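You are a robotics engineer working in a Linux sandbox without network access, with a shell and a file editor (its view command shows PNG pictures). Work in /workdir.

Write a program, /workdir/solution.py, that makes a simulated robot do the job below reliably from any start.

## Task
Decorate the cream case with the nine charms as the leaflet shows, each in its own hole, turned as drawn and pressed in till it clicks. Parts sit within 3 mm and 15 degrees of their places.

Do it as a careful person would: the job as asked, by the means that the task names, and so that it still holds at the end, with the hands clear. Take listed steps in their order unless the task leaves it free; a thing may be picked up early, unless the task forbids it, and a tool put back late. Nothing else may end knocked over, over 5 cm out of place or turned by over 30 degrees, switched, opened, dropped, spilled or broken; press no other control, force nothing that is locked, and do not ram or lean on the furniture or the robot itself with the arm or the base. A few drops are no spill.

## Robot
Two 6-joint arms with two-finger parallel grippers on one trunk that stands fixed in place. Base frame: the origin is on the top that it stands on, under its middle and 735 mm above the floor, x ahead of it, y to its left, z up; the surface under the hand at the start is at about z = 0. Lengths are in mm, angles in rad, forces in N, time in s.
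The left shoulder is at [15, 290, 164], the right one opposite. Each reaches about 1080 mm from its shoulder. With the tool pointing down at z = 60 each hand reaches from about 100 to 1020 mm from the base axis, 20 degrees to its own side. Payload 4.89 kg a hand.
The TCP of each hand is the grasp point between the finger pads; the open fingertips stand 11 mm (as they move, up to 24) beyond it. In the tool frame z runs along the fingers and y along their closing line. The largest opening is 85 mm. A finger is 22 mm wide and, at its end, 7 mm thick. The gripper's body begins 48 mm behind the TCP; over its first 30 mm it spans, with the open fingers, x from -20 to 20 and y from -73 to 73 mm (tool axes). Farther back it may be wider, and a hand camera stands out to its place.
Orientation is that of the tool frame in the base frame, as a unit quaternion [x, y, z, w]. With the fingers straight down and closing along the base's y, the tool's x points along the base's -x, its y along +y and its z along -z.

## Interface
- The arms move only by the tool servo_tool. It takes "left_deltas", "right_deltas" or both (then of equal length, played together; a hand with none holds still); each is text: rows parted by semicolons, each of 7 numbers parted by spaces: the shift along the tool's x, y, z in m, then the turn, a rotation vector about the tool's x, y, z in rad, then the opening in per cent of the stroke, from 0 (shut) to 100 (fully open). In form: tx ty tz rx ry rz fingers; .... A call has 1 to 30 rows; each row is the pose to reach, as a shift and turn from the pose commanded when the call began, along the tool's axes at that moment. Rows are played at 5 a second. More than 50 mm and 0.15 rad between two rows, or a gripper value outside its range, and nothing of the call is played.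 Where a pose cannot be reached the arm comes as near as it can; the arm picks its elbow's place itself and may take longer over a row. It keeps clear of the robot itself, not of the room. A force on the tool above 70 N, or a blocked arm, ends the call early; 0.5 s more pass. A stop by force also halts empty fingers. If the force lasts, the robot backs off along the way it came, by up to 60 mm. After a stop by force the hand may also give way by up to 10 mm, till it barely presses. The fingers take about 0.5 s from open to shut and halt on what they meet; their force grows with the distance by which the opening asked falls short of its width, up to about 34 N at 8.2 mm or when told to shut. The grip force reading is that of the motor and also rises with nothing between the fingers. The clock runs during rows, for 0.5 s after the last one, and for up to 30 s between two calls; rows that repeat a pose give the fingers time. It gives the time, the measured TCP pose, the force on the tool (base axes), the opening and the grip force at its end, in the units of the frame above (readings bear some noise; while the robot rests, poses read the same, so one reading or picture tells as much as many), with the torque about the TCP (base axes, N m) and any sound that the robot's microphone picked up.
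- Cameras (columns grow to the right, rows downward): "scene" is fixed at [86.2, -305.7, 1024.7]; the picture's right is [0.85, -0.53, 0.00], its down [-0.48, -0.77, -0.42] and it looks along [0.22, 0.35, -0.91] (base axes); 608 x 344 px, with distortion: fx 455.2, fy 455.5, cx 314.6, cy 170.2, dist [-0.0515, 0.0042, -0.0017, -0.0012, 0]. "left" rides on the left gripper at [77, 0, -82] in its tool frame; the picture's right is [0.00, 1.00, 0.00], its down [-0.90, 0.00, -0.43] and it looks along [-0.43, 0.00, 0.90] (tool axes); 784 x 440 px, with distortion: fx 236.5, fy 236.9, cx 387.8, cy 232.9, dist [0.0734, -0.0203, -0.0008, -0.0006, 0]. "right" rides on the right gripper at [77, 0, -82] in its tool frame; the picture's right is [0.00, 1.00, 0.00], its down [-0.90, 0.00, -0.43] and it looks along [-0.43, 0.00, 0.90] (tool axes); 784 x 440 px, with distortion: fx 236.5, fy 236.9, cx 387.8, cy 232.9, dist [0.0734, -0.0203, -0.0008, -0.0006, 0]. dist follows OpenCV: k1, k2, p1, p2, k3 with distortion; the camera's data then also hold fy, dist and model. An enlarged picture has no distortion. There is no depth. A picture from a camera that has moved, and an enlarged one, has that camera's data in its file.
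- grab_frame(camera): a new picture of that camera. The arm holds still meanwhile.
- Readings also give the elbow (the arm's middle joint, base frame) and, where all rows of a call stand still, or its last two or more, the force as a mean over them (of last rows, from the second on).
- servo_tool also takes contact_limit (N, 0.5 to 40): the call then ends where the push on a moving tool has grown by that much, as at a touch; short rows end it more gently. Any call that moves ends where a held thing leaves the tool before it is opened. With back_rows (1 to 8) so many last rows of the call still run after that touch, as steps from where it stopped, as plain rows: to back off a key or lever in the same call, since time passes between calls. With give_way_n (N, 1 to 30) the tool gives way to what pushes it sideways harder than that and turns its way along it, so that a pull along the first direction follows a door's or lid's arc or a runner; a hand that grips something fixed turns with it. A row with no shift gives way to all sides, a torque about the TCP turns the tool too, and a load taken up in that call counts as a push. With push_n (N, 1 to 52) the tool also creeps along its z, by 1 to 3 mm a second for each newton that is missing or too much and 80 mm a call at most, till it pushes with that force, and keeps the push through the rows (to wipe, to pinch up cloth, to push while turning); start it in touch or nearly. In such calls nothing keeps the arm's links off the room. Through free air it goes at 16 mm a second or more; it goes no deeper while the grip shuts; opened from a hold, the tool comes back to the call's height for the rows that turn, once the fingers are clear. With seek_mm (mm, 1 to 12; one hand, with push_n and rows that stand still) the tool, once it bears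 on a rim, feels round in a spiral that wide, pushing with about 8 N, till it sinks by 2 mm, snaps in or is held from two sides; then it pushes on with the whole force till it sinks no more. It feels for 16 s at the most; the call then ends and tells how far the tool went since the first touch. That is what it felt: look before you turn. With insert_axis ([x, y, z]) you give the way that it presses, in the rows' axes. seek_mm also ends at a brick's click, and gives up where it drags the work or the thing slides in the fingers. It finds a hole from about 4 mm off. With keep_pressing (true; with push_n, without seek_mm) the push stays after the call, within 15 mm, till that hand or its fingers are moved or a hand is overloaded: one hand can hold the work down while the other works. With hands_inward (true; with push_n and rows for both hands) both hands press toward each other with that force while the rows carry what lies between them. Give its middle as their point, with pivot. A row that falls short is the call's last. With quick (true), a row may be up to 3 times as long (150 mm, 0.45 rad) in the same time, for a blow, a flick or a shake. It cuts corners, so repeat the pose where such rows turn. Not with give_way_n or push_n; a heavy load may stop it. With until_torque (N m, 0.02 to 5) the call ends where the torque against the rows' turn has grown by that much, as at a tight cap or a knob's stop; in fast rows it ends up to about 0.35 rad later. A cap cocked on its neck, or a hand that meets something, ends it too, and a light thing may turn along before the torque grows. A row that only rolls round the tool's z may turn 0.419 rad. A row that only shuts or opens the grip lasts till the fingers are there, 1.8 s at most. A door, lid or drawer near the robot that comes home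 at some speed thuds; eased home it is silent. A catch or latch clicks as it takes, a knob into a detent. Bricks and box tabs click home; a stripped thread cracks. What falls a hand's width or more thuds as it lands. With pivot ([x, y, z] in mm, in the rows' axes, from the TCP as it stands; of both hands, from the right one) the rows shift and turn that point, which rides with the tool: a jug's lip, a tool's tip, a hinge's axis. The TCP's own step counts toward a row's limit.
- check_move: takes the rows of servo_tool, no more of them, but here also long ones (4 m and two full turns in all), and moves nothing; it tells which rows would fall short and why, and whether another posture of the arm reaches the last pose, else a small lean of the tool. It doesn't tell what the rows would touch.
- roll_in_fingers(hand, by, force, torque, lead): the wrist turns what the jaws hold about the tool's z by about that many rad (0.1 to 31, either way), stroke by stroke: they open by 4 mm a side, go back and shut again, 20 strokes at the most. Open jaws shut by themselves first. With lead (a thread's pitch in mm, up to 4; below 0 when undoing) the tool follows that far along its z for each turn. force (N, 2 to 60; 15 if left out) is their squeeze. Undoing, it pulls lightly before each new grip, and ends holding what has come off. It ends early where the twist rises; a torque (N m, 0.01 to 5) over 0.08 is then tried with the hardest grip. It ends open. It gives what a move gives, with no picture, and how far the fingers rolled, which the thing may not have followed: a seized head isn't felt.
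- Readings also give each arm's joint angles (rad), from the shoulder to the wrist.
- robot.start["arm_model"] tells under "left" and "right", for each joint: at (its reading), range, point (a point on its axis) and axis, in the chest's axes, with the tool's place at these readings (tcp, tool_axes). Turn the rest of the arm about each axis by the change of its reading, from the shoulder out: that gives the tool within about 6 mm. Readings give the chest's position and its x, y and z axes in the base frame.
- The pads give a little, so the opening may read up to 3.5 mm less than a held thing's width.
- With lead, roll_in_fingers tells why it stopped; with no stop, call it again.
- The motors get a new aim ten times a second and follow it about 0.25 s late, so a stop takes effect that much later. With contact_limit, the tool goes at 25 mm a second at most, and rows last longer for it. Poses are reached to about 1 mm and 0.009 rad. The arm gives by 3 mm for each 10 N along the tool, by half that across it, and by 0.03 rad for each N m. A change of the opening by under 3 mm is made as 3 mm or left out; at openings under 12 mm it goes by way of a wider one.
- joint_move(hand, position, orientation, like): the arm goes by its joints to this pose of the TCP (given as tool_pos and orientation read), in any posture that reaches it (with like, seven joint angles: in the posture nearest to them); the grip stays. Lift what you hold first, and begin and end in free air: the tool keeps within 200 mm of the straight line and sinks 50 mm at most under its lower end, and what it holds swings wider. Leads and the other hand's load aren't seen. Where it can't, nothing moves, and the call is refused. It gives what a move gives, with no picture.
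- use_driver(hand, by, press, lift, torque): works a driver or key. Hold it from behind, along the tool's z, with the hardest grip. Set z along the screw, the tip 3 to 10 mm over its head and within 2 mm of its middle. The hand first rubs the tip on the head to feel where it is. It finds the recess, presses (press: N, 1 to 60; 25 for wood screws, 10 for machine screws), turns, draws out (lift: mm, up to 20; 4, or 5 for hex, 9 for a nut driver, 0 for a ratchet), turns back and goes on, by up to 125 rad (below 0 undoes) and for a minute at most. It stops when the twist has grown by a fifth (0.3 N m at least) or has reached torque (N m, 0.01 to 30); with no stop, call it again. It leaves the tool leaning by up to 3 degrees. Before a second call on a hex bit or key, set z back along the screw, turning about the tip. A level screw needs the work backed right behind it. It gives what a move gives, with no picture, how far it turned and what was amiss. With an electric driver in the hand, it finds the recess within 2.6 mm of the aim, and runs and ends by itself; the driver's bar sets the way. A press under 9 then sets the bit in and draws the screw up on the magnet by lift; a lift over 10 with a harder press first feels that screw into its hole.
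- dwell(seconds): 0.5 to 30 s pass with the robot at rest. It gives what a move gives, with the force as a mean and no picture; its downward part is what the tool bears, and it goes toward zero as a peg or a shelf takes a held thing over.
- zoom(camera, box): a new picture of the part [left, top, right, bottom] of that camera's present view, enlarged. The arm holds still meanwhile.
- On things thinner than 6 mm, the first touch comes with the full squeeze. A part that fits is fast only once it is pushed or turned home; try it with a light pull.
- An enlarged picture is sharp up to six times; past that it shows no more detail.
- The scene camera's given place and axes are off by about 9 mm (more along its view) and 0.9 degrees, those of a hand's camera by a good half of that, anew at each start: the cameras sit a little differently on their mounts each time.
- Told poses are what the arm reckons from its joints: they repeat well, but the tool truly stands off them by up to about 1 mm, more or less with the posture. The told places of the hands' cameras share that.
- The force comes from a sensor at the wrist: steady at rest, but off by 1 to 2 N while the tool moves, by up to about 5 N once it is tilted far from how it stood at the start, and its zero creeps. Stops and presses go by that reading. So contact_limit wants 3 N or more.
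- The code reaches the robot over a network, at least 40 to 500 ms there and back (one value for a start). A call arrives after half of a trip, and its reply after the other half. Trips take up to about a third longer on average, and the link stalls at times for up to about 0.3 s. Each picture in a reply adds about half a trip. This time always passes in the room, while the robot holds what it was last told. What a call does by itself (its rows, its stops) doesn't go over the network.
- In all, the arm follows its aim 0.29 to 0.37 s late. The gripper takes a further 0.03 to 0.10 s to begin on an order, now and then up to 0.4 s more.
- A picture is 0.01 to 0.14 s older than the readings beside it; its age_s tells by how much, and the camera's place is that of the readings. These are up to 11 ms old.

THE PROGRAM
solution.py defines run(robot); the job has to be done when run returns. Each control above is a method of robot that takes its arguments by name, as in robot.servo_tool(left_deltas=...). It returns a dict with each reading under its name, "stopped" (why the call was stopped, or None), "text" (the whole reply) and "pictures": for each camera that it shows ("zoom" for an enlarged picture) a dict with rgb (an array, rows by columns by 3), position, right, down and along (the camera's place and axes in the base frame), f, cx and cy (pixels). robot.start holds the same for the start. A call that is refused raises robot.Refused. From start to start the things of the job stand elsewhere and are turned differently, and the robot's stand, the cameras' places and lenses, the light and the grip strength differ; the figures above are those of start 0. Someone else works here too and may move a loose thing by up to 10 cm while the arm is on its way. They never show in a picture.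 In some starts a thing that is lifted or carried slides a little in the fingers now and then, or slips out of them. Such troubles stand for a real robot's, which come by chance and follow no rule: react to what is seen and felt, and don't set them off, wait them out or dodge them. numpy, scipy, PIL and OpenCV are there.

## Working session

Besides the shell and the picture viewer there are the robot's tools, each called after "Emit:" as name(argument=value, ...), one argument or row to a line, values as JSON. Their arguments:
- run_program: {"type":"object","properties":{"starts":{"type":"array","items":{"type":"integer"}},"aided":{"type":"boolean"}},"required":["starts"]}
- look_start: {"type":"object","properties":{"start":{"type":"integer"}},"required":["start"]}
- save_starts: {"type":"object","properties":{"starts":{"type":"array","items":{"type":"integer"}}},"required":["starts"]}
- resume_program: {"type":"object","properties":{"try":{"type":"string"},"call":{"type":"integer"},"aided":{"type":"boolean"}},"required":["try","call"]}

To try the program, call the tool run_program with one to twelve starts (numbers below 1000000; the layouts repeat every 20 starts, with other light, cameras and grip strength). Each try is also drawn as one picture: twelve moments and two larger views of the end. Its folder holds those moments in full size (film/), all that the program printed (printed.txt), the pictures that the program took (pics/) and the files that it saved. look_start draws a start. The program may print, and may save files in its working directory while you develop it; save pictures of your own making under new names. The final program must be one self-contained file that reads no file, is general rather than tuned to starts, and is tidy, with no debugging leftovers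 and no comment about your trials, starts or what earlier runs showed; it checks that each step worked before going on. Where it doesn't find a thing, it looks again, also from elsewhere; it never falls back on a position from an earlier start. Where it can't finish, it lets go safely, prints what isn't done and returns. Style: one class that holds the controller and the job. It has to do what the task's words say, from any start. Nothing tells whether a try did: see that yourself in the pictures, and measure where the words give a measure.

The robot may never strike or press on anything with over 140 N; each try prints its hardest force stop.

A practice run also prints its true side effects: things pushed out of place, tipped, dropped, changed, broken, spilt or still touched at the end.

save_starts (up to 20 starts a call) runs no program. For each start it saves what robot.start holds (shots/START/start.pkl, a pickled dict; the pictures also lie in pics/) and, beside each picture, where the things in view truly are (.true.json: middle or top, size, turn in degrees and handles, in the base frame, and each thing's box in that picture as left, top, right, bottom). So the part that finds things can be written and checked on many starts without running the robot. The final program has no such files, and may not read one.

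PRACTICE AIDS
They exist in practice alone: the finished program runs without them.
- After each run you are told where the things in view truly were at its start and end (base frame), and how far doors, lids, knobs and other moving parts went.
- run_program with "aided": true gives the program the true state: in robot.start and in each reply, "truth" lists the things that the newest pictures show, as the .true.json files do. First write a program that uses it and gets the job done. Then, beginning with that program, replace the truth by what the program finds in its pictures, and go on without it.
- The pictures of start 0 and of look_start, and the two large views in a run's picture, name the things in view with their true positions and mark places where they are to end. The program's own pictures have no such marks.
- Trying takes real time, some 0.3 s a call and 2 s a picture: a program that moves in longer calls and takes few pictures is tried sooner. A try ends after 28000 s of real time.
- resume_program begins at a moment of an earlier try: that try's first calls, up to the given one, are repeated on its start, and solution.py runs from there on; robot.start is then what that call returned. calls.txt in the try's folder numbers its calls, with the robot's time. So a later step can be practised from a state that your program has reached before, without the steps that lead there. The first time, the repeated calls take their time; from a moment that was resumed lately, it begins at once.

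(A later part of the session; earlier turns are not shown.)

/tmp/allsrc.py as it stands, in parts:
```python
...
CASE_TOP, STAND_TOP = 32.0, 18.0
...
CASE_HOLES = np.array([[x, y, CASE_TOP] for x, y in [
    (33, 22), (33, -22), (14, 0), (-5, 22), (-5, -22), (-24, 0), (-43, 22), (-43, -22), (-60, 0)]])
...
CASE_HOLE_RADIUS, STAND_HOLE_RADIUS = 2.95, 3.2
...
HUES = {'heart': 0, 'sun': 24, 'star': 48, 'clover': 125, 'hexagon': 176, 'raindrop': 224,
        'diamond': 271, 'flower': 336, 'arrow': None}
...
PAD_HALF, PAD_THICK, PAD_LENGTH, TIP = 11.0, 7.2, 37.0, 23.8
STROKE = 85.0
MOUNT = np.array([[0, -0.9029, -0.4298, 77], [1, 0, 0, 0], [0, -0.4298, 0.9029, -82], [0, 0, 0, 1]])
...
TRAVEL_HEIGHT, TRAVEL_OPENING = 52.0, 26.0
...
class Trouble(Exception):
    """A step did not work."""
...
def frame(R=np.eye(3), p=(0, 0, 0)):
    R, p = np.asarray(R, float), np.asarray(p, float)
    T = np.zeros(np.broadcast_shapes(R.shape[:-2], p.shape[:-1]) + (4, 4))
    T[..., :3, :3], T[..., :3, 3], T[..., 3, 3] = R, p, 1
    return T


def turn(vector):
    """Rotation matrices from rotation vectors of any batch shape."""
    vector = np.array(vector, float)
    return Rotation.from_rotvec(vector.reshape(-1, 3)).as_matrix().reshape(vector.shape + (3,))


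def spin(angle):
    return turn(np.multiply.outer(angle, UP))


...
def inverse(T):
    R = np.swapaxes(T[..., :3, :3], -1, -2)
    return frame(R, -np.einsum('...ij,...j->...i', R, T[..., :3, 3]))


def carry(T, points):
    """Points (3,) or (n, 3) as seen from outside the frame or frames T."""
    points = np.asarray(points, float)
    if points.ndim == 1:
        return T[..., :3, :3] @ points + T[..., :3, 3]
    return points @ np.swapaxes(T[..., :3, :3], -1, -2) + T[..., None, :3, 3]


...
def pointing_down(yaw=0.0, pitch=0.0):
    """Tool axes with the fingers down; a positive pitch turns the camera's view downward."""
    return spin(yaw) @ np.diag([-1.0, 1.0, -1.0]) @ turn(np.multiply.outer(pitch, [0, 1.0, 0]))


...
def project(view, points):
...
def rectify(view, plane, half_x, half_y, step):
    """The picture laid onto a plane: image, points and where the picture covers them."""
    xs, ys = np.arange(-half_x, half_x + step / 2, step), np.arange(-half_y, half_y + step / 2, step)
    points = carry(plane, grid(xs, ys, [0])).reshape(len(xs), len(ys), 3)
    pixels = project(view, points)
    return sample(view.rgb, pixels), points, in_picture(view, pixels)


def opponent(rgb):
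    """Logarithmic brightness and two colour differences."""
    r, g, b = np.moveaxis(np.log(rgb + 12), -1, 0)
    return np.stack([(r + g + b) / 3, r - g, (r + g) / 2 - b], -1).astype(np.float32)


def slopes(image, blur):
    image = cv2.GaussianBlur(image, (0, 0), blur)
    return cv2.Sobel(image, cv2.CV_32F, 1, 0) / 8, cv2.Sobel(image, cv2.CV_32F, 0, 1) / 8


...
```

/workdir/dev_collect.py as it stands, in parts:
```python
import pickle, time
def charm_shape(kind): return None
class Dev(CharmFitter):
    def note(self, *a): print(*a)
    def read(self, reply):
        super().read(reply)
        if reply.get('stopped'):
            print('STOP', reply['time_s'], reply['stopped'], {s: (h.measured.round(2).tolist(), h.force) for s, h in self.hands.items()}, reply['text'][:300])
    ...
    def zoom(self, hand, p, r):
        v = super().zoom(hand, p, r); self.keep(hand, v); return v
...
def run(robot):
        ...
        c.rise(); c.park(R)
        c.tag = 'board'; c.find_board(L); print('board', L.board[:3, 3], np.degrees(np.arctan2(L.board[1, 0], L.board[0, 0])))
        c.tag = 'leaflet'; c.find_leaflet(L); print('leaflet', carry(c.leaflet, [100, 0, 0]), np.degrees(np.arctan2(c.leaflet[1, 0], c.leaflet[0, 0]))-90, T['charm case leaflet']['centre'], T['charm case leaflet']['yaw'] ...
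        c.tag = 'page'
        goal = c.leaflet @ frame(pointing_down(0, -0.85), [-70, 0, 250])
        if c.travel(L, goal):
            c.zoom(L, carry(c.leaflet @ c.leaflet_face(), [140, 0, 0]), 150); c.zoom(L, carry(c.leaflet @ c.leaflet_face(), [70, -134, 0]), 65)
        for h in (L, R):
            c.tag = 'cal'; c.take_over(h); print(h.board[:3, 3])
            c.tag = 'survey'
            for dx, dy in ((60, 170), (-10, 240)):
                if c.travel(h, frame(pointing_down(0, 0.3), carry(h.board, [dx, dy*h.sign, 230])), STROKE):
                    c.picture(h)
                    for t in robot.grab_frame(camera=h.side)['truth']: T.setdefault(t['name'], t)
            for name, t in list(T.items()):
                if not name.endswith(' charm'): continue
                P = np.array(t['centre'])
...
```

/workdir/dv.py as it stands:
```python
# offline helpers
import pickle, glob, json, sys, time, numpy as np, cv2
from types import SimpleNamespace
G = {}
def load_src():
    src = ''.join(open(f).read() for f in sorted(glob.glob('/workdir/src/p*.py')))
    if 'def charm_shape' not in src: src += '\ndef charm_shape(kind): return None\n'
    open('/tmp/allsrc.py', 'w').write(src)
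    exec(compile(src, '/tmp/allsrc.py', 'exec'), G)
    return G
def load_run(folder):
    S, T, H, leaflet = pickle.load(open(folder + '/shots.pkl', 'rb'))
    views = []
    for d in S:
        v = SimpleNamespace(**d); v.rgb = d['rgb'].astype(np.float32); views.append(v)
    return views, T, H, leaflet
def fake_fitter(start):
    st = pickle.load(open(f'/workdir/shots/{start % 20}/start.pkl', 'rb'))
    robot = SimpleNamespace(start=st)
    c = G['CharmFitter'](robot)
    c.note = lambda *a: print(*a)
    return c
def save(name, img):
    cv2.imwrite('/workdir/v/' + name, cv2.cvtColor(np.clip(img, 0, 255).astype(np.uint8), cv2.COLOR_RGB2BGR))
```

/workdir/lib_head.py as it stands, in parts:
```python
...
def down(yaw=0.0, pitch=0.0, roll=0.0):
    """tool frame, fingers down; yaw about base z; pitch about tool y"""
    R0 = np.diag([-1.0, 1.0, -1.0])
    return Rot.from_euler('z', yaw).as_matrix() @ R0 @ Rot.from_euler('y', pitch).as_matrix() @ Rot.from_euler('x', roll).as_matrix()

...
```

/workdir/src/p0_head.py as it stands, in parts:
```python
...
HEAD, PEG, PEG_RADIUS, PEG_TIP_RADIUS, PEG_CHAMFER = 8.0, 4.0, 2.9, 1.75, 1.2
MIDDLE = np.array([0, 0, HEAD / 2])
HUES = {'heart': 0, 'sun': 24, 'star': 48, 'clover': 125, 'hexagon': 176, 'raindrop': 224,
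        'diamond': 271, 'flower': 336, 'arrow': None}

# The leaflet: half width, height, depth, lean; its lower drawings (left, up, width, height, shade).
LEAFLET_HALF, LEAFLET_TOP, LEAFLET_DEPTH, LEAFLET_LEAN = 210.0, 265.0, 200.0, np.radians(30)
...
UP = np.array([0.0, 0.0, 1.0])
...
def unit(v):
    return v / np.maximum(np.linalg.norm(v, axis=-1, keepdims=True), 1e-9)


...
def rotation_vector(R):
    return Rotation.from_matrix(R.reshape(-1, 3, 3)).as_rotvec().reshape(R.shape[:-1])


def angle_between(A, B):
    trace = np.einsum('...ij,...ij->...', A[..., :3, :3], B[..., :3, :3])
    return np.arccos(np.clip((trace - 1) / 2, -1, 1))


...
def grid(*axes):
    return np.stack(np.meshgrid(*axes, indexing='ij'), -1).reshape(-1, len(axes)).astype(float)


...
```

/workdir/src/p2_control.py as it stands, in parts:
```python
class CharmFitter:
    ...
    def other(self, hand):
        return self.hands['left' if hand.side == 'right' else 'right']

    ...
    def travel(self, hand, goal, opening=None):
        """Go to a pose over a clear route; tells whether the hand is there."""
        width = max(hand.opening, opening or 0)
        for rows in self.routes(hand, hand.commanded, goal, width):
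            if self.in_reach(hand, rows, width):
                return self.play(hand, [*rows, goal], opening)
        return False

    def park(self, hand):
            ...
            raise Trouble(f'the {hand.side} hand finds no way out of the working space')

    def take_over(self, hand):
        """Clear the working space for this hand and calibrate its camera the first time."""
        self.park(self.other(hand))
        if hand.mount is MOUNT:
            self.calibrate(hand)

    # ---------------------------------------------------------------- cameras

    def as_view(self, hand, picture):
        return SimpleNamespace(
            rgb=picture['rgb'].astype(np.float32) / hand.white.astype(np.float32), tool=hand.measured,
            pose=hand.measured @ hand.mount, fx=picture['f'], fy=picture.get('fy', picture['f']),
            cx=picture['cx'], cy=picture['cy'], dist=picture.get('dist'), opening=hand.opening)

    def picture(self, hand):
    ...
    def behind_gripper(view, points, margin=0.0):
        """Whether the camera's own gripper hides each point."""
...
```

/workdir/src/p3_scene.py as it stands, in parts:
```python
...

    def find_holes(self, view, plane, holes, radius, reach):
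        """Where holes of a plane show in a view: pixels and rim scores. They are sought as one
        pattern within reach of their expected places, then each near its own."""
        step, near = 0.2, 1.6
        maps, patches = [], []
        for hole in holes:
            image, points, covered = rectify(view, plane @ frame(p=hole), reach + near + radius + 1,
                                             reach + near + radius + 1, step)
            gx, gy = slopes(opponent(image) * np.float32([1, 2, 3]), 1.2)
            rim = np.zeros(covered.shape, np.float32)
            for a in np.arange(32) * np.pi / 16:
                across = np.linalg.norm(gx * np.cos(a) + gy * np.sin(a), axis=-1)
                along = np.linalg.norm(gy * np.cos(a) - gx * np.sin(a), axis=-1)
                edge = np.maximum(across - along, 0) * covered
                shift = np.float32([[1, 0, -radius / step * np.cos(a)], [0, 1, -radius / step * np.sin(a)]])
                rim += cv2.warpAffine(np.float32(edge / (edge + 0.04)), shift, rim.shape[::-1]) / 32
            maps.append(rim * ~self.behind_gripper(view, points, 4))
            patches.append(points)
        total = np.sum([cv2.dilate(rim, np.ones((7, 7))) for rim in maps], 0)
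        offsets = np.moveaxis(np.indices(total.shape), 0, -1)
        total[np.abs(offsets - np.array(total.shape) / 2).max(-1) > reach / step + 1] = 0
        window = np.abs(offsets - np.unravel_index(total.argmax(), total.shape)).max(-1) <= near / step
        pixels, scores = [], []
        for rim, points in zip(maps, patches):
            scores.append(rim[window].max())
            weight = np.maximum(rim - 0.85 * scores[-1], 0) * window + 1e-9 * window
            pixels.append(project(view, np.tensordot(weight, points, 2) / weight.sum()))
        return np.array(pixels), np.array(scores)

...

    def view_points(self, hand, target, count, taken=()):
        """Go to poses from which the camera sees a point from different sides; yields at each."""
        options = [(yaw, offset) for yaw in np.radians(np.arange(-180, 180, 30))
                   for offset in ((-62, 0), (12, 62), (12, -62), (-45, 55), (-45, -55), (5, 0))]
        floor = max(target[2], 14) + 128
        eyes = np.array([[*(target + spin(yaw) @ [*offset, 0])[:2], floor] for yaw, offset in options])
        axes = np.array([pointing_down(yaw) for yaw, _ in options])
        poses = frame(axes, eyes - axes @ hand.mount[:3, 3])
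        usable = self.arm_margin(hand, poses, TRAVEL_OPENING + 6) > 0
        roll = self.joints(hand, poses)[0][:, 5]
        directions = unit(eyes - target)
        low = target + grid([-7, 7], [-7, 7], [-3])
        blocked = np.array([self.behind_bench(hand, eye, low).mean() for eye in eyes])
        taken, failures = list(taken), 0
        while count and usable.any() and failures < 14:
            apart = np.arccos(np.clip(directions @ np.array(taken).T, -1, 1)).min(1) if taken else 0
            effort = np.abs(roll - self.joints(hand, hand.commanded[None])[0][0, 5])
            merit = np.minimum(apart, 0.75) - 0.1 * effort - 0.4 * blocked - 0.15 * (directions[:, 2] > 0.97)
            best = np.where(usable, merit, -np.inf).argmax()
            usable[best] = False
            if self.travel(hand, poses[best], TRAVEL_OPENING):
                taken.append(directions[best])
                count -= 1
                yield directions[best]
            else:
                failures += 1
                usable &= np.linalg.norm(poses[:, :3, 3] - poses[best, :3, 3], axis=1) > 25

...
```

Emit:
resume_program(
  try="runs/010_start17",
  call=42,
)

```text
start 17: the program ran to its end; ended at 54 s after 0 calls; force stops 0; side effects: charm case is still touched; picture: runs/012_start17/film.png
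truly, at the start (base frame, mm): red heart charm middle [356.0, -227.0, 14.0], turned -126.0 degrees; yellow star charm middle [94.0, -38.0, 6.0], turned 123.0 degrees; pink flower charm middle [109.0, -1.0, 12.0], turned -60.0 degrees; green clover charm middle [157.0, 203.0, 12.0], turned 30.0 degrees; blue raindrop charm middle [241.0, -130.0, 12.0], turned -90.0 degrees; orange sun charm middle [245.0, 194.0, 12.0], turned 40.0 degrees; teal hexagon charm middle [303.0, 182.0, 12.0], turned 20.0 degrees; charm case leaflet middle [526.0, 56.0, 133.0], turned -91.0 degrees
truly, at the end (base frame, mm): red heart charm middle [356.0, -227.0, 14.0], turned -126.0 degrees; yellow star charm middle [94.0, -38.0, 6.0], turned 123.0 degrees; pink flower charm middle [109.0, -1.0, 12.0], turned -60.0 degrees; green clover charm middle [157.0, 203.0, 12.0], turned 30.0 degrees; blue raindrop charm middle [241.0, -130.0, 12.0], turned -90.0 degrees; purple diamond charm middle [372.0, 185.0, 12.0], turned -47.0 degrees; black arrow charm middle [256.0, -322.0, 6.0], turned 11.0 degrees; orange sun charm middle [245.0, 194.0, 12.0], turned 40.0 degrees; teal hexagon charm middle [303.0, 182.0, 12.0], turned 20.0 degrees; cream charm case middle [240.0, -45.0, 25.0], turned -90.0 degrees; steel case form middle [240.0, -45.0, 17.0], turned -90.0 degrees; charm case board middle [240.0, -45.0, 3.0], turned -90.0 degrees; charm stand middle [245.0, 113.0, 12.0], turned -90.0 degrees; charm stand middle [245.0, -202.0, 12.0], turned -90.0 degrees; charm case leaflet middle [526.0, 56.0, 133.0], turned -91.0 degrees
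None [205.2, -25.8, 55.1] [0.26, 0.966, 0.0, -0.001] [-1.6, 2.3, 8.5] [0.967, 0.188, 0.0, 2.192, 2.379, 1.571, 0.442] time_s: 54.2
left_tool_pos: [205.2, -25.8, 55.1]
left_orientation: [0.26, 0.966, 0.0, -0.001]
left_wrist_force: [-1.6, 2.3, 8.5]
left_ft_torque: [0.11, -0.08, -0.02]
left_opening: 26.4
left_grip_force: 1.1
left_joint angles: [0.967, 0.188, 0.0, 2.192, 2.379, 1.571, 0.442]
left_elbow: [100.0, 349.9, 582.0]
right_tool_pos: [319.5,
```

```bash
cd /workdir && python - <<'EOF'
s=open('src/p3_scene.py').read()
a=s.index("    def find_holes("); b=s.index("    def view_points(")
new='''    def find_rims(self, view, plane, half_x, half_y, radius):
        """The middles of round rims of one radius on a plane, in the plane's frame."""
        step = 0.25
        image, points, covered = rectify(view, plane, half_x, half_y, step)
        gx, gy = slopes(opponent(image) * np.float32([1, 2, 3]), 1.0)
        xx, xy, yy = (gx * gx).sum(-1), (gx * gy).sum(-1), (gy * gy).sum(-1)
        rim = np.zeros(covered.shape, np.float32)
        for a in np.arange(16) * np.pi / 16:
            c, s = float(np.cos(a)), float(np.sin(a))
            across = np.maximum(xx * c * c + 2 * xy * c * s + yy * s * s, 0)
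            edge = np.maximum(np.sqrt(across) - np.sqrt(np.maximum(xx + yy - across, 0)), 0) * covered
            for reach in (radius / step, -radius / step):
                shift = np.float32([[1, 0, reach * c], [0, 1, reach * s]])
                rim += cv2.warpAffine(edge / (edge + 0.05), shift, rim.shape[::-1]) / 32
        spots = []
        for i, j in np.argwhere((rim == cv2.dilate(rim, np.ones((25, 25)))) & (rim > 0.33)):
            near = np.s_[max(i - 4, 0):i + 5, max(j - 4, 0):j + 5]
            weight = np.maximum(rim[near] - 0.8 * rim[i, j], 0)
            spots.append(np.tensordot(weight, points[near], 2) / weight.sum())
        spots = np.reshape(spots, (-1, 3))
        return carry(inverse(plane), spots[~self.behind_gripper(view, spots, 4)])[:, :2]

    def find_holes(self, view, board):
        """The pixels at which the holes of the case show in a view, and which of them were seen."""
        plane = board @ frame(p=[0, 0, CASE_TOP])
        holes, spots = CASE_HOLES[:, :2], self.find_rims(view, plane, 88, 50, CASE_HOLE_RADIUS)
        trials = [spot + scale * (holes - hole) for scale in (0.94, 1, 1.06) for hole in holes for spot in spots
                  if np.linalg.norm(spot - hole) < 22]
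        if not trials:
            return np.zeros((len(holes), 2)), np.zeros(len(holes), bool)
        tree, terms = cKDTree(spots), np.c_[holes, np.ones(len(holes))]
        guess = max(trials, key=lambda trial: np.exp(-(tree.query(trial)[0] / 3.5) ** 2).sum())
        for limit in (4.5, 3, 1.5):
            distance, nearest = tree.query(guess)
            seen = distance < limit
            if seen.sum() > 4:
                guess = terms @ np.linalg.lstsq(terms[seen], spots[nearest[seen]], rcond=None)[0]
        return project(view, carry(plane, np.c_[spots[nearest], np.zeros(len(holes))])), seen & (seen.sum() > 6)

    def fit_mount(self, views, guess):
        """The camera's mount and the board's pose that agree with views of the case, or None."""
        def unpack(x):
            return MOUNT @ frame(turn(x[3:6]), x[:3]), guess @ frame(spin(x[9]), x[6:9])

        def residuals(x):
            mount, board = unpack(x)
            errors = [x[:3] / 8, x[3:6] / 0.015, x[6:8] / 30, x[8:9] / 1.5, x[9:] / 0.1]
            for view, (pixels, seen) in zip(views, found):
                view.pose = view.tool @ mount
                errors.append((project(view, carry(board, CASE_HOLES)) - pixels)[seen].ravel())
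            return np.concatenate(errors)

        x = np.zeros(10)
        for _ in range(2):
            found = [self.find_holes(view, unpack(x)[1]) for view in views]
            if sum(seen.any() for _, seen in found) < 4:
                return None
            x = least_squares(residuals, x, x_scale='jac').x
            x = least_squares(residuals, x, loss='cauchy', x_scale='jac').x
            error = np.quantile(np.abs(residuals(x)[10:]), 0.8)
        return unpack(x) if error < 2 else None

    def calibrate(self, hand):
        """Fit the camera's mount and the board's pose to pictures of the holes in the case."""
        self.park(self.other(hand))
        top = carry(hand.board, [-12, 0, CASE_TOP])
        for extra in (0, 20, 40):
            views = []
            for yaw, pitch, ahead, height in ((0, 0.35, 40, 125), (0, -0.1, 10, 60), (0.9, 0.1, 30, 75),
                                              (-0.8, 0.45, 70, 70), (-1.6, 0, 20, 55), (-2.3, 0.15, 30, 100)):
                yaw *= -hand.sign * (1 - extra / 100)
                goal = frame(pointing_down(yaw, pitch), top + spin(yaw) @ [ahead, 0, height + extra])
                if self.travel(hand, goal, STROKE):
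                    views.append(self.zoom(hand, top, 78))
            fit = self.fit_mount(views, hand.board)
            if fit:
                hand.mount, hand.board = fit
                return
        raise Trouble(f'the {hand.side} camera cannot be calibrated on the case')

'''
s=s[:a]+new+s[b:]
s=s.replace('''        floor = max(target[2], 14) + 128
''','''        floor = TRAVEL_HEIGHT + TIP - hand.mount[2, 3]
''')
open('src/p3_scene.py','w').write(s)
s=open('src/p2_control.py').read()
a=s.index("    def take_over("); b=s.index("    # ---------------------------------------------------------------- cameras")
s=s[:a]+s[b:]
open('src/p2_control.py','w').write(s)
s=open('dev_collect.py').read()
s=s.replace("c.take_over(h)","c.calibrate(h)")
open('dev_collect.py','w').write(s)
EOF
cat >> dv.py <<'EOF'
FULL = ['006_start0','007_start1','009_start2','007_start3','009_start4','009_start5','009_start6','009_start7','007_start8','009_start9','009_start10','008_start11','010_start12','010_start13','010_start14','010_start15','010_start16','011_start17','008_start18','010_start19']
EOF
cat > t10.py <<'EOF'
from dv import *
globals().update(load_src())
for n,r in enumerate(FULL):
    views,T,H,lf=load_run('runs/'+r); c=fake_fitter(n)
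    out=[]
    for side in ('left','right'):
        V=[v for v in views if v.tag=='cal' and v.side==side]
        guess=H[side][1]@frame(spin(0.02),[4,-4,0]); guess[2,3]=0
        for v in V: v.pose=v.tool@MOUNT
        t=time.time(); fit=c.fit_mount(V,guess)
        out.append('FAIL' if fit is None else f"{fit[1][:3,3].round(2)} dm={np.abs(fit[0][:3,3]-H[side][0][:3,3]).max():.2f} {sum(c.find_holes(v,fit[1])[1].sum() for v in V)}/{9*len(V)} {time.time()-t:.1f}s")
    print(n,*out)
EOF
python t10.py
```

```text
0 [340.17   4.83  -0.65] dm=0.02 45/45 1.3s [340.04   5.21  -1.06] dm=0.02 45/45 1.3s
1 [339.99   5.11  -1.18] dm=0.03 45/45 1.3s [339.23   4.71  -0.36] dm=0.02 45/45 1.3s
2 [290.63   4.66  -0.61] dm=0.05 45/45 1.3s [290.05   4.89  -0.68] dm=0.03 45/45 1.3s
3 [340.09   5.24  -1.09] dm=0.04 54/54 1.7s [340.67   5.2   -0.64] dm=0.01 54/54 1.7s
4 [290.11  55.32  -0.66] dm=0.03 54/54 1.6s [290.13  55.08  -0.67] dm=0.04 45/45 1.4s
5 [340.12   5.05  -0.82] dm=0.02 54/54 1.7s [3.396e+02 4.610e+00 5.000e-02] dm=0.05 45/45 1.4s
6 [339.98   4.9   -1.02] dm=0.02 54/54 1.6s [340.78   5.43  -1.14] dm=0.08 45/45 1.5s
7 [289.98  55.07  -0.29] dm=0.02 54/54 1.6s [290.24  55.01  -1.31] dm=0.05 45/45 1.4s
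8 [ 2.9074e+02  5.1700e+00 -1.3000e-01] dm=0.04 45/45 1.4s [2.9101e+02 4.4200e+00 1.7000e-01] dm=0.04 45/45 1.4s
9 [240.3    5.15  -0.95] dm=0.01 45/45 1.4s [239.28   5.17   0.26] dm=0.07 45/45 1.5s
10 [240.12 -44.61  -0.42] dm=0.07 44/45 1.4s [240.36 -44.71  -0.31] dm=14.21 45/45 1.4s
11 [340.06   4.95  -0.6 ] dm=0.04 54/54 1.7s [339.91   5.01  -1.04] dm=0.01 45/45 1.4s
12 [289.76  55.34  -0.83] dm=0.02 54/54 1.7s [289.56  54.9   -1.49] dm=0.09 45/45 1.4s
13 [239.98   5.13  -0.91] dm=0.02 45/45 1.3s [239.98   4.53  -0.78] dm=0.06 45/45 1.3s
14 [240.21   5.32  -1.02] dm=0.03 45/45 1.3s [240.21   4.87  -0.48] dm=0.04 45/45 1.3s
15 [3.4022e+02 5.0800e+00 2.4000e-01] dm=0.01 54/54 1.5s [339.55   4.88  -1.08] dm=0.03 45/45 1.3s
16 [240.16 -44.48  -0.42] dm=0.01 45/45 1.3s [239.17 -44.12  -0.79] dm=0.03 45/45 1.3s
17 [239.86 -44.64  -0.78] dm=0.02 45/45 1.3s [240.08 -44.92  -0.54] dm=0.04 45/45 1.3s
18 [240.29 -45.07  -1.46] dm=0.03 45/45 1.3s [240.14 -44.66  -0.94] dm=0.01 45/45 1.3s
19 [ 3.3947e+02  5.4800e+00 -1.0000e-02] dm=0.04 45/45 1.3s [340.21   4.8   -0.75] dm=0.07 45/45 1.3s
```

```bash
cd /workdir && cat > mkset.py <<'EOF'
# builds crops dataset: list of dict(start, kind, side, board, views, truth)
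from dv import *
globals().update(load_src())
D=[]
for n,r in enumerate(FULL):
    S,T,H,lf=pickle.load(open('runs/'+r+'/shots.pkl','rb'))
    for name,t in T.items():
        if not name.endswith(' charm'): continue
        V=[d for d in S if d['tag']==name]
        if not V: print('none',n,name); continue
        out=[]
        for d in V:
            d=dict(d); v=SimpleNamespace(**d); p=project(v,np.array(t['centre'],float))
            x0=int(np.clip(p[0]-260,0,d['rgb'].shape[1]-520)); d['rgb']=d['rgb'][:,x0:x0+520].copy(); d['cx']-=x0; out.append(d)
        D.append(dict(start=n,kind=name.split()[1],side=V[0]['side'],board=H[V[0]['side']][1],views=out,truth=t))
pickle.dump(D,open('set.pkl','wb')); print(len(D), D[0]['truth'])
EOF
python mkset.py; cat > t11.py <<'EOF'
from dv import *
globals().update(load_src())
D=pickle.load(open('set.pkl','rb'))
rows=[]
for kind in HUES:
    row=[]
    for e in [e for e in D if e['kind']==kind and e['start'] in (5,12,15,16)][:4]:
        for d in e['views'][:3]:
            v=SimpleNamespace(**d); p=project(v,np.array(e['truth']['centre'],float))
            row.append(cv2.resize(cv2.getRectSubPix(v.rgb,(300,300),tuple(map(float,p))),(130,130),interpolation=cv2.INTER_AREA))
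    while len(row)<12: row.append(row[0]*0)
    rows.append(np.hstack(row))
save('a.png',np.vstack(rows))
EOF
python t11.py
```

```text
none 10 red heart charm
none 10 blue raindrop charm
none 10 black arrow charm
none 10 yellow star charm
none 10 orange sun charm
175 {'name': 'red heart charm', 'centre': [269.0, -221.0, 12.0], 'size': [18.0, 16.0, 12.0], 'yaw': 148.0, 'tilt': 30, 'foot_top_z': [3.0, 21.0]}
```

View /workdir/v/a.png

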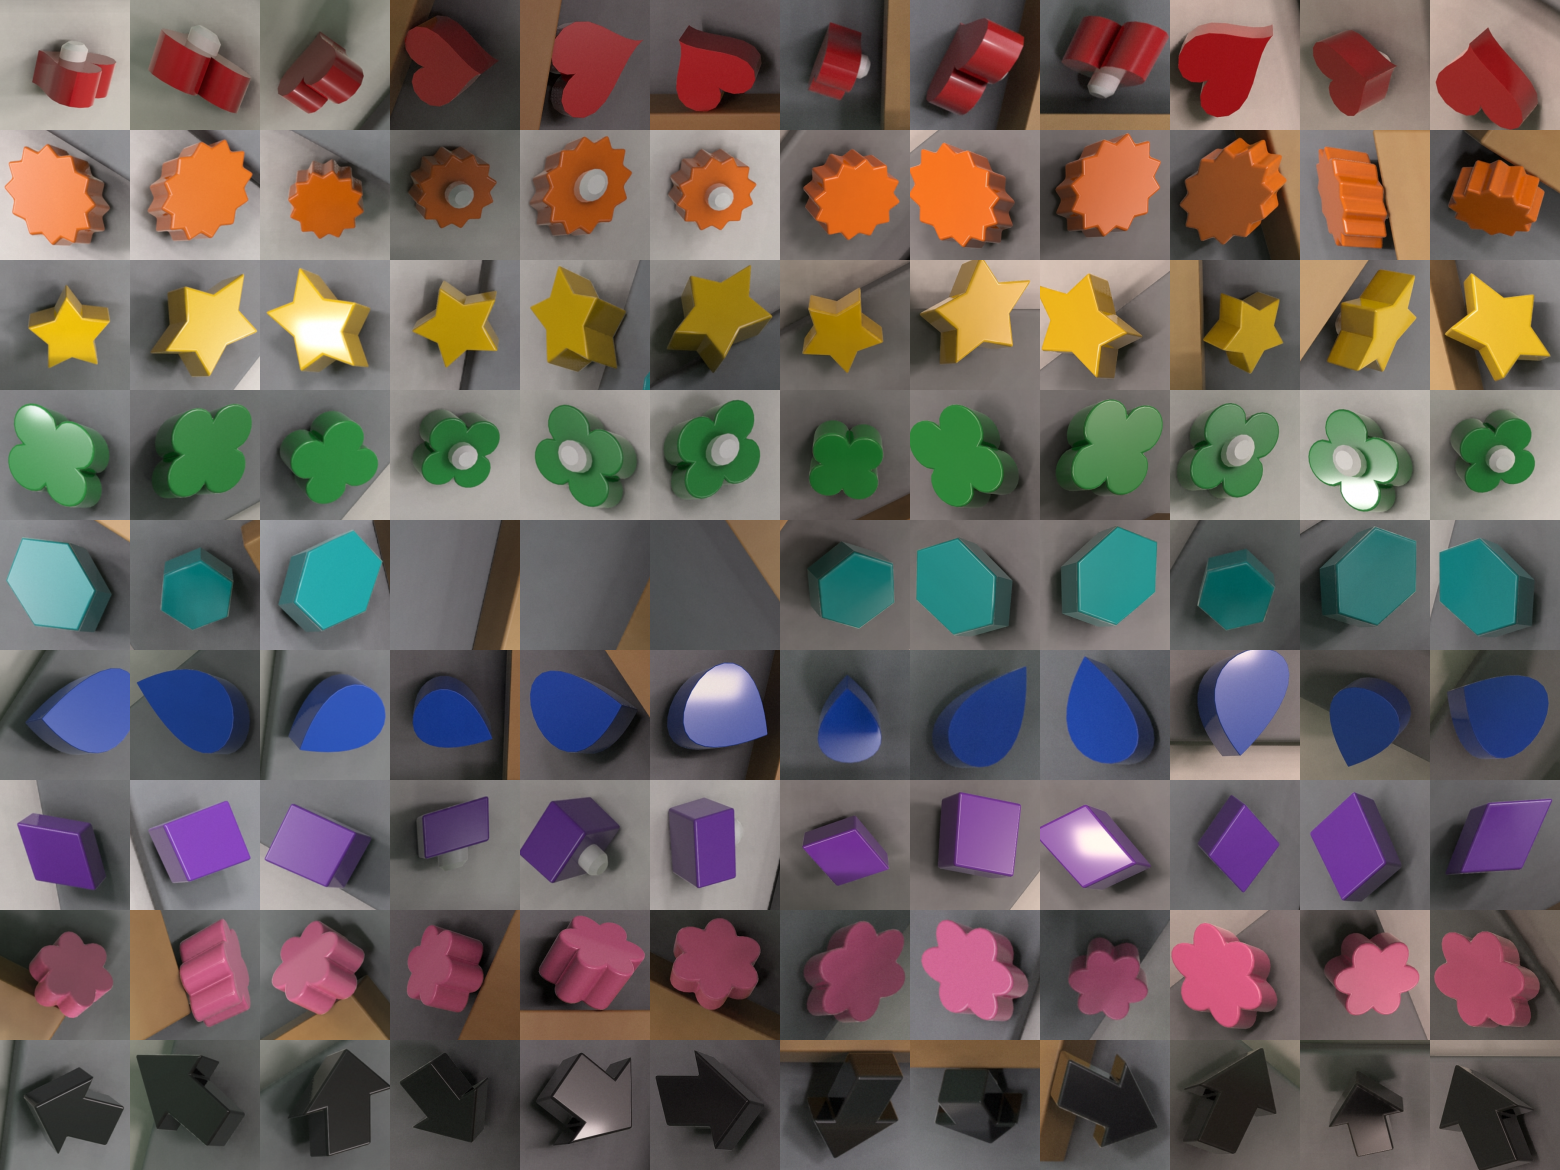

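```bash
cd /workdir && python - <<'EOF'
s=open('src/p0_head.py').read()
a=s.index("HUES = {"); b=s.index("# The leaflet:")
s=s[:a]+'''COLOURS = {'heart': (170, 25, 30), 'star': (225, 180, 20), 'flower': (215, 85, 135), 'clover': (45, 140, 60),
           'raindrop': (30, 65, 175), 'diamond': (115, 50, 165), 'arrow': (35, 35, 35), 'sun': (230, 105, 25),
           'hexagon': (25, 150, 150)}
SYMMETRY = {'heart': 1, 'star': 5, 'flower': 6, 'clover': 4, 'raindrop': 1, 'diamond': 2, 'arrow': 1,
            'sun': 12, 'hexagon': 6}

'''+s[b:]
open('src/p0_head.py','w').write(s)
s=open('src/p2_control.py').read()
s=s.replace("for kind in HUES","for kind in COLOURS")
open('src/p2_control.py','w').write(s)
s=open('dev_collect.py').read()
s=s.replace("def charm_shape(kind): return None\n","")
open('dev_collect.py','w').write(s)
EOF
cat > src/p1_shape.py <<'EOF'


def sphere(count):
    """Directions spread evenly, from straight up to straight down."""
    z = 1 - (2 * np.arange(count) + 1) / count
    around = np.arange(count) * np.pi * (3 - 5 ** 0.5)
    return np.c_[np.sqrt(1 - z * z) * np.cos(around), np.sqrt(1 - z * z) * np.sin(around), z]


def facing(direction):
    """Axes with z along each direction."""
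    side = np.cross(UP, direction) + [1e-9, 0, 0]
    return turn(unit(side) * np.arccos(np.clip(direction[..., 2:], -1, 1)))


def charm_outline(kind):
    """The corners of a head's outline, anticlockwise, with the peg at their centre of area."""
    def polar(radii):
        angles = np.arange(len(radii)) * 2 * np.pi / len(radii)
        return np.c_[-np.sin(angles), np.cos(angles)] * np.array(radii)[:, None]

    t = np.arange(72) * np.pi / 36
    x, y = {
        'heart': lambda: 0.56 * np.c_[-16 * np.sin(t) ** 3,
                                      13 * np.cos(t) - 5 * np.cos(2 * t) - 2 * np.cos(3 * t) - np.cos(4 * t)],
        'star': lambda: polar([9.8, 5.3] * 5),
        'flower': lambda: polar(6.5 + 2.66 * np.abs(np.cos(3 * t))),
        'clover': lambda: polar(5 + 4.3 * np.abs(np.sin(2 * t)) ** 0.6),
        'raindrop': lambda: 9.45 * np.c_[-np.sin(t) * np.sin(t / 2), np.cos(t)],
        'diamond': lambda: polar([10.25, 7.5] * 2),
        'arrow': lambda: 4.5 * np.array([[0, 2], [-2, 0], [-1, 0], [-1, -2], [1, -2], [1, 0], [2, 0]]),
        'sun': lambda: polar([9.1, 7.6] * 12),
        'hexagon': lambda: polar([9.0] * 6)}[kind]().T
    cross = x * np.roll(y, -1) - y * np.roll(x, -1)
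    return np.c_[x, y - ((y + np.roll(y, -1)) * cross).sum() / (3 * cross.sum())]


def outline_distance(shape, points):
    """Signed distance of points in a charm's frame from its outline, seen along the peg."""
    cells = np.clip(points[..., :2] * 10 + 160.5, 0, 320).astype(int)
    beyond = np.maximum(np.abs(points[..., :2]).max(-1) - 16, 0)
    return shape.field[cells[..., 0], cells[..., 1]] + beyond


def charm_distance(shape, points):
    """Signed distance of points in a charm's frame from its head and peg."""
    def solid(across, along):
        return np.hypot(np.maximum(across, 0), np.maximum(along, 0)) + np.minimum(np.maximum(across, along), 0)

    z = points[..., 2]
    return np.minimum(solid(outline_distance(shape, points), np.abs(z - HEAD / 2) - HEAD / 2),
                      solid(np.linalg.norm(points[..., :2], axis=-1) - PEG_RADIUS, np.abs(z + PEG / 2) - PEG / 2))


def visible_edges(shape, eyes, count=110):
    """For each direction of sight: points on the head's visible edges, the tangents there,
    the length that each stands for and whether it lies on the silhouette."""
    corners = shape.outline
    sides = np.roll(corners, -1, 0) - corners
    reached = np.r_[0, np.cumsum(np.linalg.norm(sides, axis=1))]
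    along = (np.arange(54) + 0.5) * reached[-1] / 54
    side = np.searchsorted(reached, along) - 1
    sides = np.c_[unit(sides), np.zeros(len(sides))]
    rim = np.c_[corners[side], np.zeros(54)] + sides[side] * (along - reached[side])[:, None]
    posts = grid([1.2, 3.1, 4.9, 6.8], np.arange(len(corners)))
    corner = posts[:, 1].astype(int)
    points = np.vstack([rim, rim + HEAD * UP, np.c_[corners[corner], posts[:, 0]]])
    tangents = np.vstack([sides[side], sides[side], np.tile(UP, (len(posts), 1))])
    walls = eyes @ np.cross(sides, UP).T > 0
    grazed = walls != np.roll(walls, 1, 1)
    sharp = (np.sum(sides * np.roll(sides, 1, 0), 1) < 0.8) & walls
    shown = np.hstack([(eyes[:, 2:] < 0) | walls[:, side], (eyes[:, 2:] > 0) | walls[:, side],
                       (grazed | sharp)[:, corner]])
    normals = np.cross(tangents, eyes[:, None])
    length = np.linalg.norm(normals, axis=-1) * np.r_[np.full(108, reached[-1] / 54), np.full(len(posts), 2.0)]
    keep = np.argsort(-(shown * length), axis=1)[:, :count]
    points, tangents = points[keep], tangents[keep]
    normals, length = unit(np.take_along_axis(normals, keep[..., None], 1)), np.take_along_axis(shown * length, keep, 1)

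    def pierces(starts, nearest):
        rise = np.where(np.abs(eyes[:, 2:]) < 1e-3, 1e-3, eyes[:, 2:])
        ends = np.sort(np.stack([-starts[..., 2] / rise, (HEAD - starts[..., 2]) / rise]), 0)
        first, last = np.maximum(ends[0], nearest), np.minimum(ends[1], 20)
        depth = np.min([outline_distance(shape, starts + (first + share * (last - first))[..., None] * eyes[:, None])
                        for share in np.linspace(0, 1, 12)], 0)
        return (last > first) & (depth < -0.12)

    length = length * ~pierces(points, 0.5)
    ahead, behind = pierces(points + 0.7 * normals, -20), pierces(points - 0.7 * normals, -20)
    return points, np.where((ahead & ~behind)[..., None], -tangents, tangents), length, ~(ahead & behind)


def charm_shape(kind):
    shape = SimpleNamespace(kind=kind, outline=charm_outline(kind), symmetry=SYMMETRY[kind])
    inside = np.zeros((1281, 1281), np.uint8)
    cv2.fillPoly(inside, [np.round(shape.outline[:, ::-1] * 40 + 640).astype(np.int32)], 1)
    shape.field = (cv2.distanceTransform(1 - inside, cv2.DIST_L2, 5)
                   - cv2.distanceTransform(inside, cv2.DIST_L2, 5))[::4, ::4] / 40
    shape.hull = shape.outline[ConvexHull(shape.outline).vertices]
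    eyes = sphere(1000)
    shape.eyes, shape.edges = cKDTree(eyes), visible_edges(shape, eyes)
    ring = carry(frame(spin(np.arange(12) * np.pi / 6)), [1, 0, 0])
    shape.peg = np.vstack([ring * PEG_TIP_RADIUS - PEG * UP, ring * PEG_RADIUS - (PEG - PEG_CHAMFER) * UP])
    head = np.c_[shape.hull, np.zeros(len(shape.hull))]
    shape.points = np.vstack([head, head + HEAD * UP, shape.peg])
    return shape


def likeness(kind, colours):
    """How much each pixel has the colour of a charm: about 1 on it and 0 on a grey ground."""
    if kind == 'arrow':
        return np.clip(4.9 - colours[..., 0] - 0.6 * np.linalg.norm(colours[..., 1:], axis=-1), -0.3, 1.3)
    hue = opponent(np.array(COLOURS[kind], float))[1:]
    hue /= hue @ hue
    along = colours[..., 1] * hue[0] + colours[..., 2] * hue[1]
    return np.clip(along - np.abs(colours[..., 2] * hue[0] - colours[..., 1] * hue[1]), -0.2, 1.2)


def close_up(view, kind, point):
    """A view resampled as if the camera had looked straight at a point."""
    eye = view.pose[:3, 3]
    near = SimpleNamespace(pose=frame(facing(unit(point - eye)), eye), view=view,
                           focal=CLOSE_SCALE * np.linalg.norm(point - eye))
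    half = CLOSE_HALF / CLOSE_SCALE
    near.rgb, _, near.covered = rectify(view, frame(near.pose[:3, :3], point), half, half, 1 / CLOSE_SCALE)
    near.colours = opponent(near.rgb)
    near.likeness = likeness(kind, near.colours).astype(np.float32)
    return near


def close_pixels(near, points):
    local = (points - near.pose[:3, 3]) @ near.pose[:3, :3]
    return near.focal * local[..., :2] / local[..., 2:] + CLOSE_HALF


def close_values(near, image, points):
    i, j = np.moveaxis(np.clip(close_pixels(near, points) + 0.5, 0, 2 * CLOSE_HALF).astype(int), -1, 0)
    return image[i, j]


def edge_maps(near, blur):
    """Edge strength by kind (inner edge, silhouette), direction of the normal and pixel."""
    gj, gi = slopes(np.dstack([near.colours * np.float32([1, 0.8, 0.6]), near.likeness]), blur * CLOSE_SCALE)
    ii, ij, jj = [(a * b)[..., :3].sum(-1) for a, b in ((gi, gi), (gi, gj), (gj, gj))]
    usable = cv2.erode(near.covered.astype(np.uint8), np.ones((7, 7)), borderValue=0)
    faint = 0.03 / (blur * CLOSE_SCALE)
    maps = np.zeros((2, 24) + ii.shape, np.float32)
    for k in range(12):
        c, s = float(np.cos(k * np.pi / 12)), float(np.sin(k * np.pi / 12))
        across = np.maximum(ii * c * c + 2 * ij * c * s + jj * s * s, 0)
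        along = np.sqrt(np.maximum(ii + jj - across, 0))
        edge = np.maximum(np.sqrt(across) - along, 0) * usable
        rise = (gi[..., 3] * c + gj[..., 3] * s) * usable
        maps[0, k] = maps[0, k + 12] = 0.6 * edge / (edge + faint)
        for index, fall in ((k, -rise), (k + 12, rise)):
            signed = np.maximum(0.3 * edge + np.clip(fall, -edge, 2 * edge), 0)
            maps[1, index] = signed / (signed + 2.5 * faint)
    return maps


def align(shape, poses, nears, maps, reach, hidden=None, prior=None):
    """One Gauss-Newton step that draws the edges of each pose onto those of the pictures.
    Gives the new poses, the edge length that the old ones explain, and its share of the silhouette."""
    offsets = np.linspace(-2, 2, 13) * reach
    falloff = np.exp(-0.5 * (offsets / reach) ** 2).astype(np.float32)
    R, middles = poses[:, :3, :3], carry(poses, MIDDLE)
    normal, gradient = np.zeros((len(poses), 6, 6)), np.zeros((len(poses), 6))
    score, matched, total = np.zeros((3, len(poses)))
    for near, strength in zip(nears, maps):
        eye = near.pose[:3, 3]
        entry = shape.eyes.query(unit(np.einsum('nji,nj->ni', R, eye - middles)))[1]
        points, tangents, length, outer = [column[entry] for column in shape.edges]
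        points = points @ np.swapaxes(R, 1, 2) + poses[:, None, :3, 3]
        normals = unit(np.cross(tangents @ np.swapaxes(R, 1, 2), eye - points))
        if hidden is not None:
            length = length * ~hidden(near.view, points + 0.5 * normals)
        pixels = close_pixels(near, points)
        across = close_pixels(near, points + normals) - pixels
        direction = np.round(np.arctan2(across[..., 1], across[..., 0]) * 12 / np.pi).astype(int) % 24
        i, j = [np.clip(pixels[..., k, None] + across[..., k, None] * offsets + 0.5, 0, 2 * CLOSE_HALF).astype(int)
                for k in (0, 1)]
        size = strength.shape[-1]
        response = strength.ravel()[((outer * 24 + direction)[..., None] * size + i) * size + j] * falloff
        peak = response.max(-1)
        share = np.maximum(response - 0.7 * peak[..., None], 0) + 1e-9
        shift = share @ offsets / share.sum(-1)
        J = np.concatenate([normals, np.cross(points - middles[:, None], normals)], -1)
        weighted = np.swapaxes(J * (length * peak ** 2)[..., None], 1, 2)
        normal += weighted @ J
        gradient += (weighted @ shift[..., None])[..., 0]
        score += (length * (peak - np.where(outer, 0.3, 0.13))).sum(1)
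        matched += (length * outer * np.minimum(peak / 0.5, 1)).sum(1)
        total += (length * outer).sum(1)
    if prior is not None:
        expected, stiffness = prior
        error = np.hstack([carry(expected, MIDDLE) - middles, rotation_vector(expected[:3, :3] @ np.swapaxes(R, 1, 2))])
        normal, gradient = normal + stiffness, gradient + error @ stiffness
    step = 1.3 * np.linalg.solve(normal + np.diag([0.2, 0.2, 0.2, 3, 3, 3]), gradient[..., None])[..., 0]
    R = turn(step[:, 3:]) @ R
    return frame(R, middles + step[:, :3] - R @ MIDDLE), score, matched / (total + 1e-6)


def best_distinct(shape, poses, scores, count, apart):
    """The best poses that differ from one another by more than the head's symmetry."""
    order = np.argsort(-scores)
    ring = spin(np.arange(shape.symmetry) * 2 * np.pi / shape.symmetry)
    twins = np.concatenate([ring, ring @ FLIP[:3, :3]])
    middles, kept = carry(poses, MIDDLE), []
    while len(order) and len(kept) < count:
        kept.append(order[0])
        angles = angle_between(poses[order, None], poses[order[0], :3, :3] @ twins).min(1)
        order = order[9 * angles + np.linalg.norm(middles[order] - middles[order[0]], axis=1) > apart]
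    return poses[kept]


def fit_charm(shape, poses, nears, hidden=None, prior=None):
    """Refine many guesses down to the pose that explains the pictures best: pose, score, share."""
    maps = [edge_maps(near, 0.3) for near in nears]
    for reaches, count in (((1.6, 1.3, 1.0), 160), ((1.0, 0.8, 0.7, 0.6, 0.5), 24), ((0.5, 0.4, 0.4, 0.3), 8)):
        for reach in reaches:
            poses, scores, _ = align(shape, poses, nears, maps, reach, hidden if len(poses) < 200 else None, prior)
        poses = best_distinct(shape, poses, scores, count, 0.6)
    maps = [edge_maps(near, 0.14) for near in nears]
    for reach in (0.35, 0.3, 0.25, 0.25, 0.2, 0.2, 0.2, 0.2):
        poses, scores, shares = align(shape, poses, nears, maps, reach, hidden, prior)
    best = scores.argmax()
    return poses[best], scores[best], shares[best]


def blob_middle(nears, point, reach):
    """The place near a point at which all pictures show a patch of the charm's colour and size."""
    steps = np.arange(-reach, reach + 0.5)
    places = point + grid(steps, steps, steps)
    total = 0
    for near in nears:
        small = cv2.resize(near.likeness * near.covered, None, fx=0.25, fy=0.25, interpolation=cv2.INTER_AREA)
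        blob = cv2.GaussianBlur(small, (0, 0), CLOSE_SCALE) - cv2.GaussianBlur(small, (0, 0), 2.2 * CLOSE_SCALE)
        total = total + close_values(near, cv2.resize(blob, near.likeness.shape), places)
    return places[total.argmax()], total.max() / len(nears)


def any_pose(shape, middle):
    """Guesses that cover all ways in which a head can lie, apart from its symmetries."""
    count = max(3, int(np.ceil(14 / shape.symmetry)))
    R = facing(np.vstack([UP, sphere(120)[:60]]))[:, None] @ spin(np.arange(count) * 2 * np.pi / shape.symmetry / count)
    return frame(R, middle - R @ MIDDLE).reshape(-1, 4, 4)
EOF
python - <<'EOF'
s=open('/workdir/src/p0_head.py').read()
s=s.replace("MIDDLE = np.array([0, 0, HEAD / 2])\n","MIDDLE = np.array([0, 0, HEAD / 2])\nFLIP = np.array([[-1, 0, 0, 0], [0, 1, 0, 0], [0, 0, -1, HEAD], [0, 0, 0, 1]])\nCLOSE_SCALE, CLOSE_HALF = 8, 176\n")
open('/workdir/src/p0_head.py','w').write(s)
EOF
cat >> dv.py <<'EOF'
def as_view(d):
    v = SimpleNamespace(**d); v.rgb = d['rgb'].astype(np.float32); return v
def overlay(shape, pose, near, size=260):
    g = G; im = np.ascontiguousarray(np.clip(near.rgb, 0, 255)); im = cv2.resize(im, None, fx=2, fy=2)
    if pose is not None:
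        eye = near.pose[:3, 3]
        e = shape.eyes.query(g['unit'](pose[:3, :3].T @ (eye - g['carry'](pose, g['MIDDLE']))))[1]
        P, Tn, L, O = [c[e] for c in shape.edges]
        for p, l, o in zip(g['close_pixels'](near, g['carry'](pose, P)), L, O):
            if l > 0: cv2.circle(im, (int(2*p[1]+1), int(2*p[0]+1)), 3, (0, 255, 0) if o else (0, 255, 255), -1)
        for p in g['close_pixels'](near, g['carry'](pose, shape.peg[:12])): cv2.circle(im, (int(2*p[1]+1), int(2*p[0]+1)), 2, (255, 0, 255), -1)
    return cv2.resize(im[100:-100, 100:-100], (size, size), interpolation=cv2.INTER_AREA)
def truth_error(shape, pose, t):
    g = G
    lo, hi = shape.outline.min(0), shape.outline.max(0)
    best = None
    for flip, P in enumerate((pose, pose @ g['FLIP'])):
        tilt = np.degrees(np.arccos(np.clip(P[2, 2], -1, 1)))
        for k in range(shape.symmetry):
            Q = P @ g['frame'](g['spin'](k * 2 * np.pi / shape.symmetry))
            c = g['carry'](Q, [*((lo + hi) / 2), 2.0])
            yaw = np.degrees(np.arctan2(Q[1, 0], Q[0, 0]))
            dy = (yaw - t['yaw'] + 180) % 360 - 180
            e = np.linalg.norm(c - t['centre']) + abs(tilt - t.get('tilt', 0)) / 5 + abs(dy) / 20
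            if best is None or e < best[0]: best = (e, flip, c - t['centre'], tilt - t.get('tilt', 0), dy)
    return best
EOF
cat > t12.py <<'EOF'
from dv import *
globals().update(load_src())
D=pickle.load(open('set.pkl','rb'))
t=time.time(); SH={k:charm_shape(k) for k in COLOURS}; print('shapes',time.time()-t)
rng=np.random.default_rng(0); ims=[]
for e in [e for e in D if e['start']==int(sys.argv[1])]:
    sh=SH[e['kind']]; V=[as_view(d) for d in e['views']]
    t=time.time()
    P=np.array(e['truth']['centre'])+rng.uniform(-4,4,3)
    P,bs=blob_middle([close_up(v,e['kind'],P) for v in V],P,12)
    N=[close_up(v,e['kind'],P) for v in V]
    pose,sc,sh_=fit_charm(sh,any_pose(sh,P),N)
    er=truth_error(sh,pose,e['truth'])
    print(e['kind'],'tilt',e['truth'].get('tilt',0),f'blob {bs:.2f} off {np.linalg.norm(P-carry(pose,MIDDLE)):.1f} score {sc:.0f} share {sh_:.2f}',er[2].round(1),round(er[3],1),round(er[4],1),f'{time.time()-t:.1f}s')
    if er[1]: pose=pose@FLIP
    ims.append(np.hstack([overlay(sh,pose,n) for n in N]))
while len(ims)<10: ims.append(ims[0]*0)
save('a.png',np.vstack([np.hstack(ims[i:i+2]) for i in range(0,10,2)]))
EOF
python t12.py 15
```

```text
shapes 2.9736595153808594
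heart tilt 90 blob 0.29 off 0.8 score 49 share 0.79 [-1.2  0.4  1.6] -1.2 1.1 0.8s
star tilt 0 blob 0.35 off 1.8 score 22 share 0.54 [-0.3 -1.4  0.7] 4.6 0.4 0.5s
flower tilt 0 blob 0.38 off 1.3 score 86 share 0.93 [-0.9 -0.4 -0.7] 0.8 -0.0 0.5s
clover tilt 0 blob 0.41 off 1.8 score 22 share 0.54 [-0.9 -0.5  0.2] 2.0 2.6 0.5s
raindrop tilt 0 blob 0.39 off 1.8 score 64 share 0.88 [-1.3 -0.  -0.6] 0.6 -0.9 0.7s
diamond tilt 0 blob 0.27 off 0.9 score 35 share 0.68 [-0.  -1.8  1.8] 1.0 0.2 0.5s
arrow tilt 40 blob 0.48 off 5.8 score 69 share 0.73 [-1.1 -0.8 -1.1] -0.2 0.3 0.8s
sun tilt 0 blob 0.35 off 3.2 score 15 share 0.50 [-0.  -1.8  0.2] 2.1 0.5 0.4s
hexagon tilt 0 blob 0.37 off 2.3 score 24 share 0.56 [ 0.8 -0.7 -0.2] 1.5 1.2 0.5s
```

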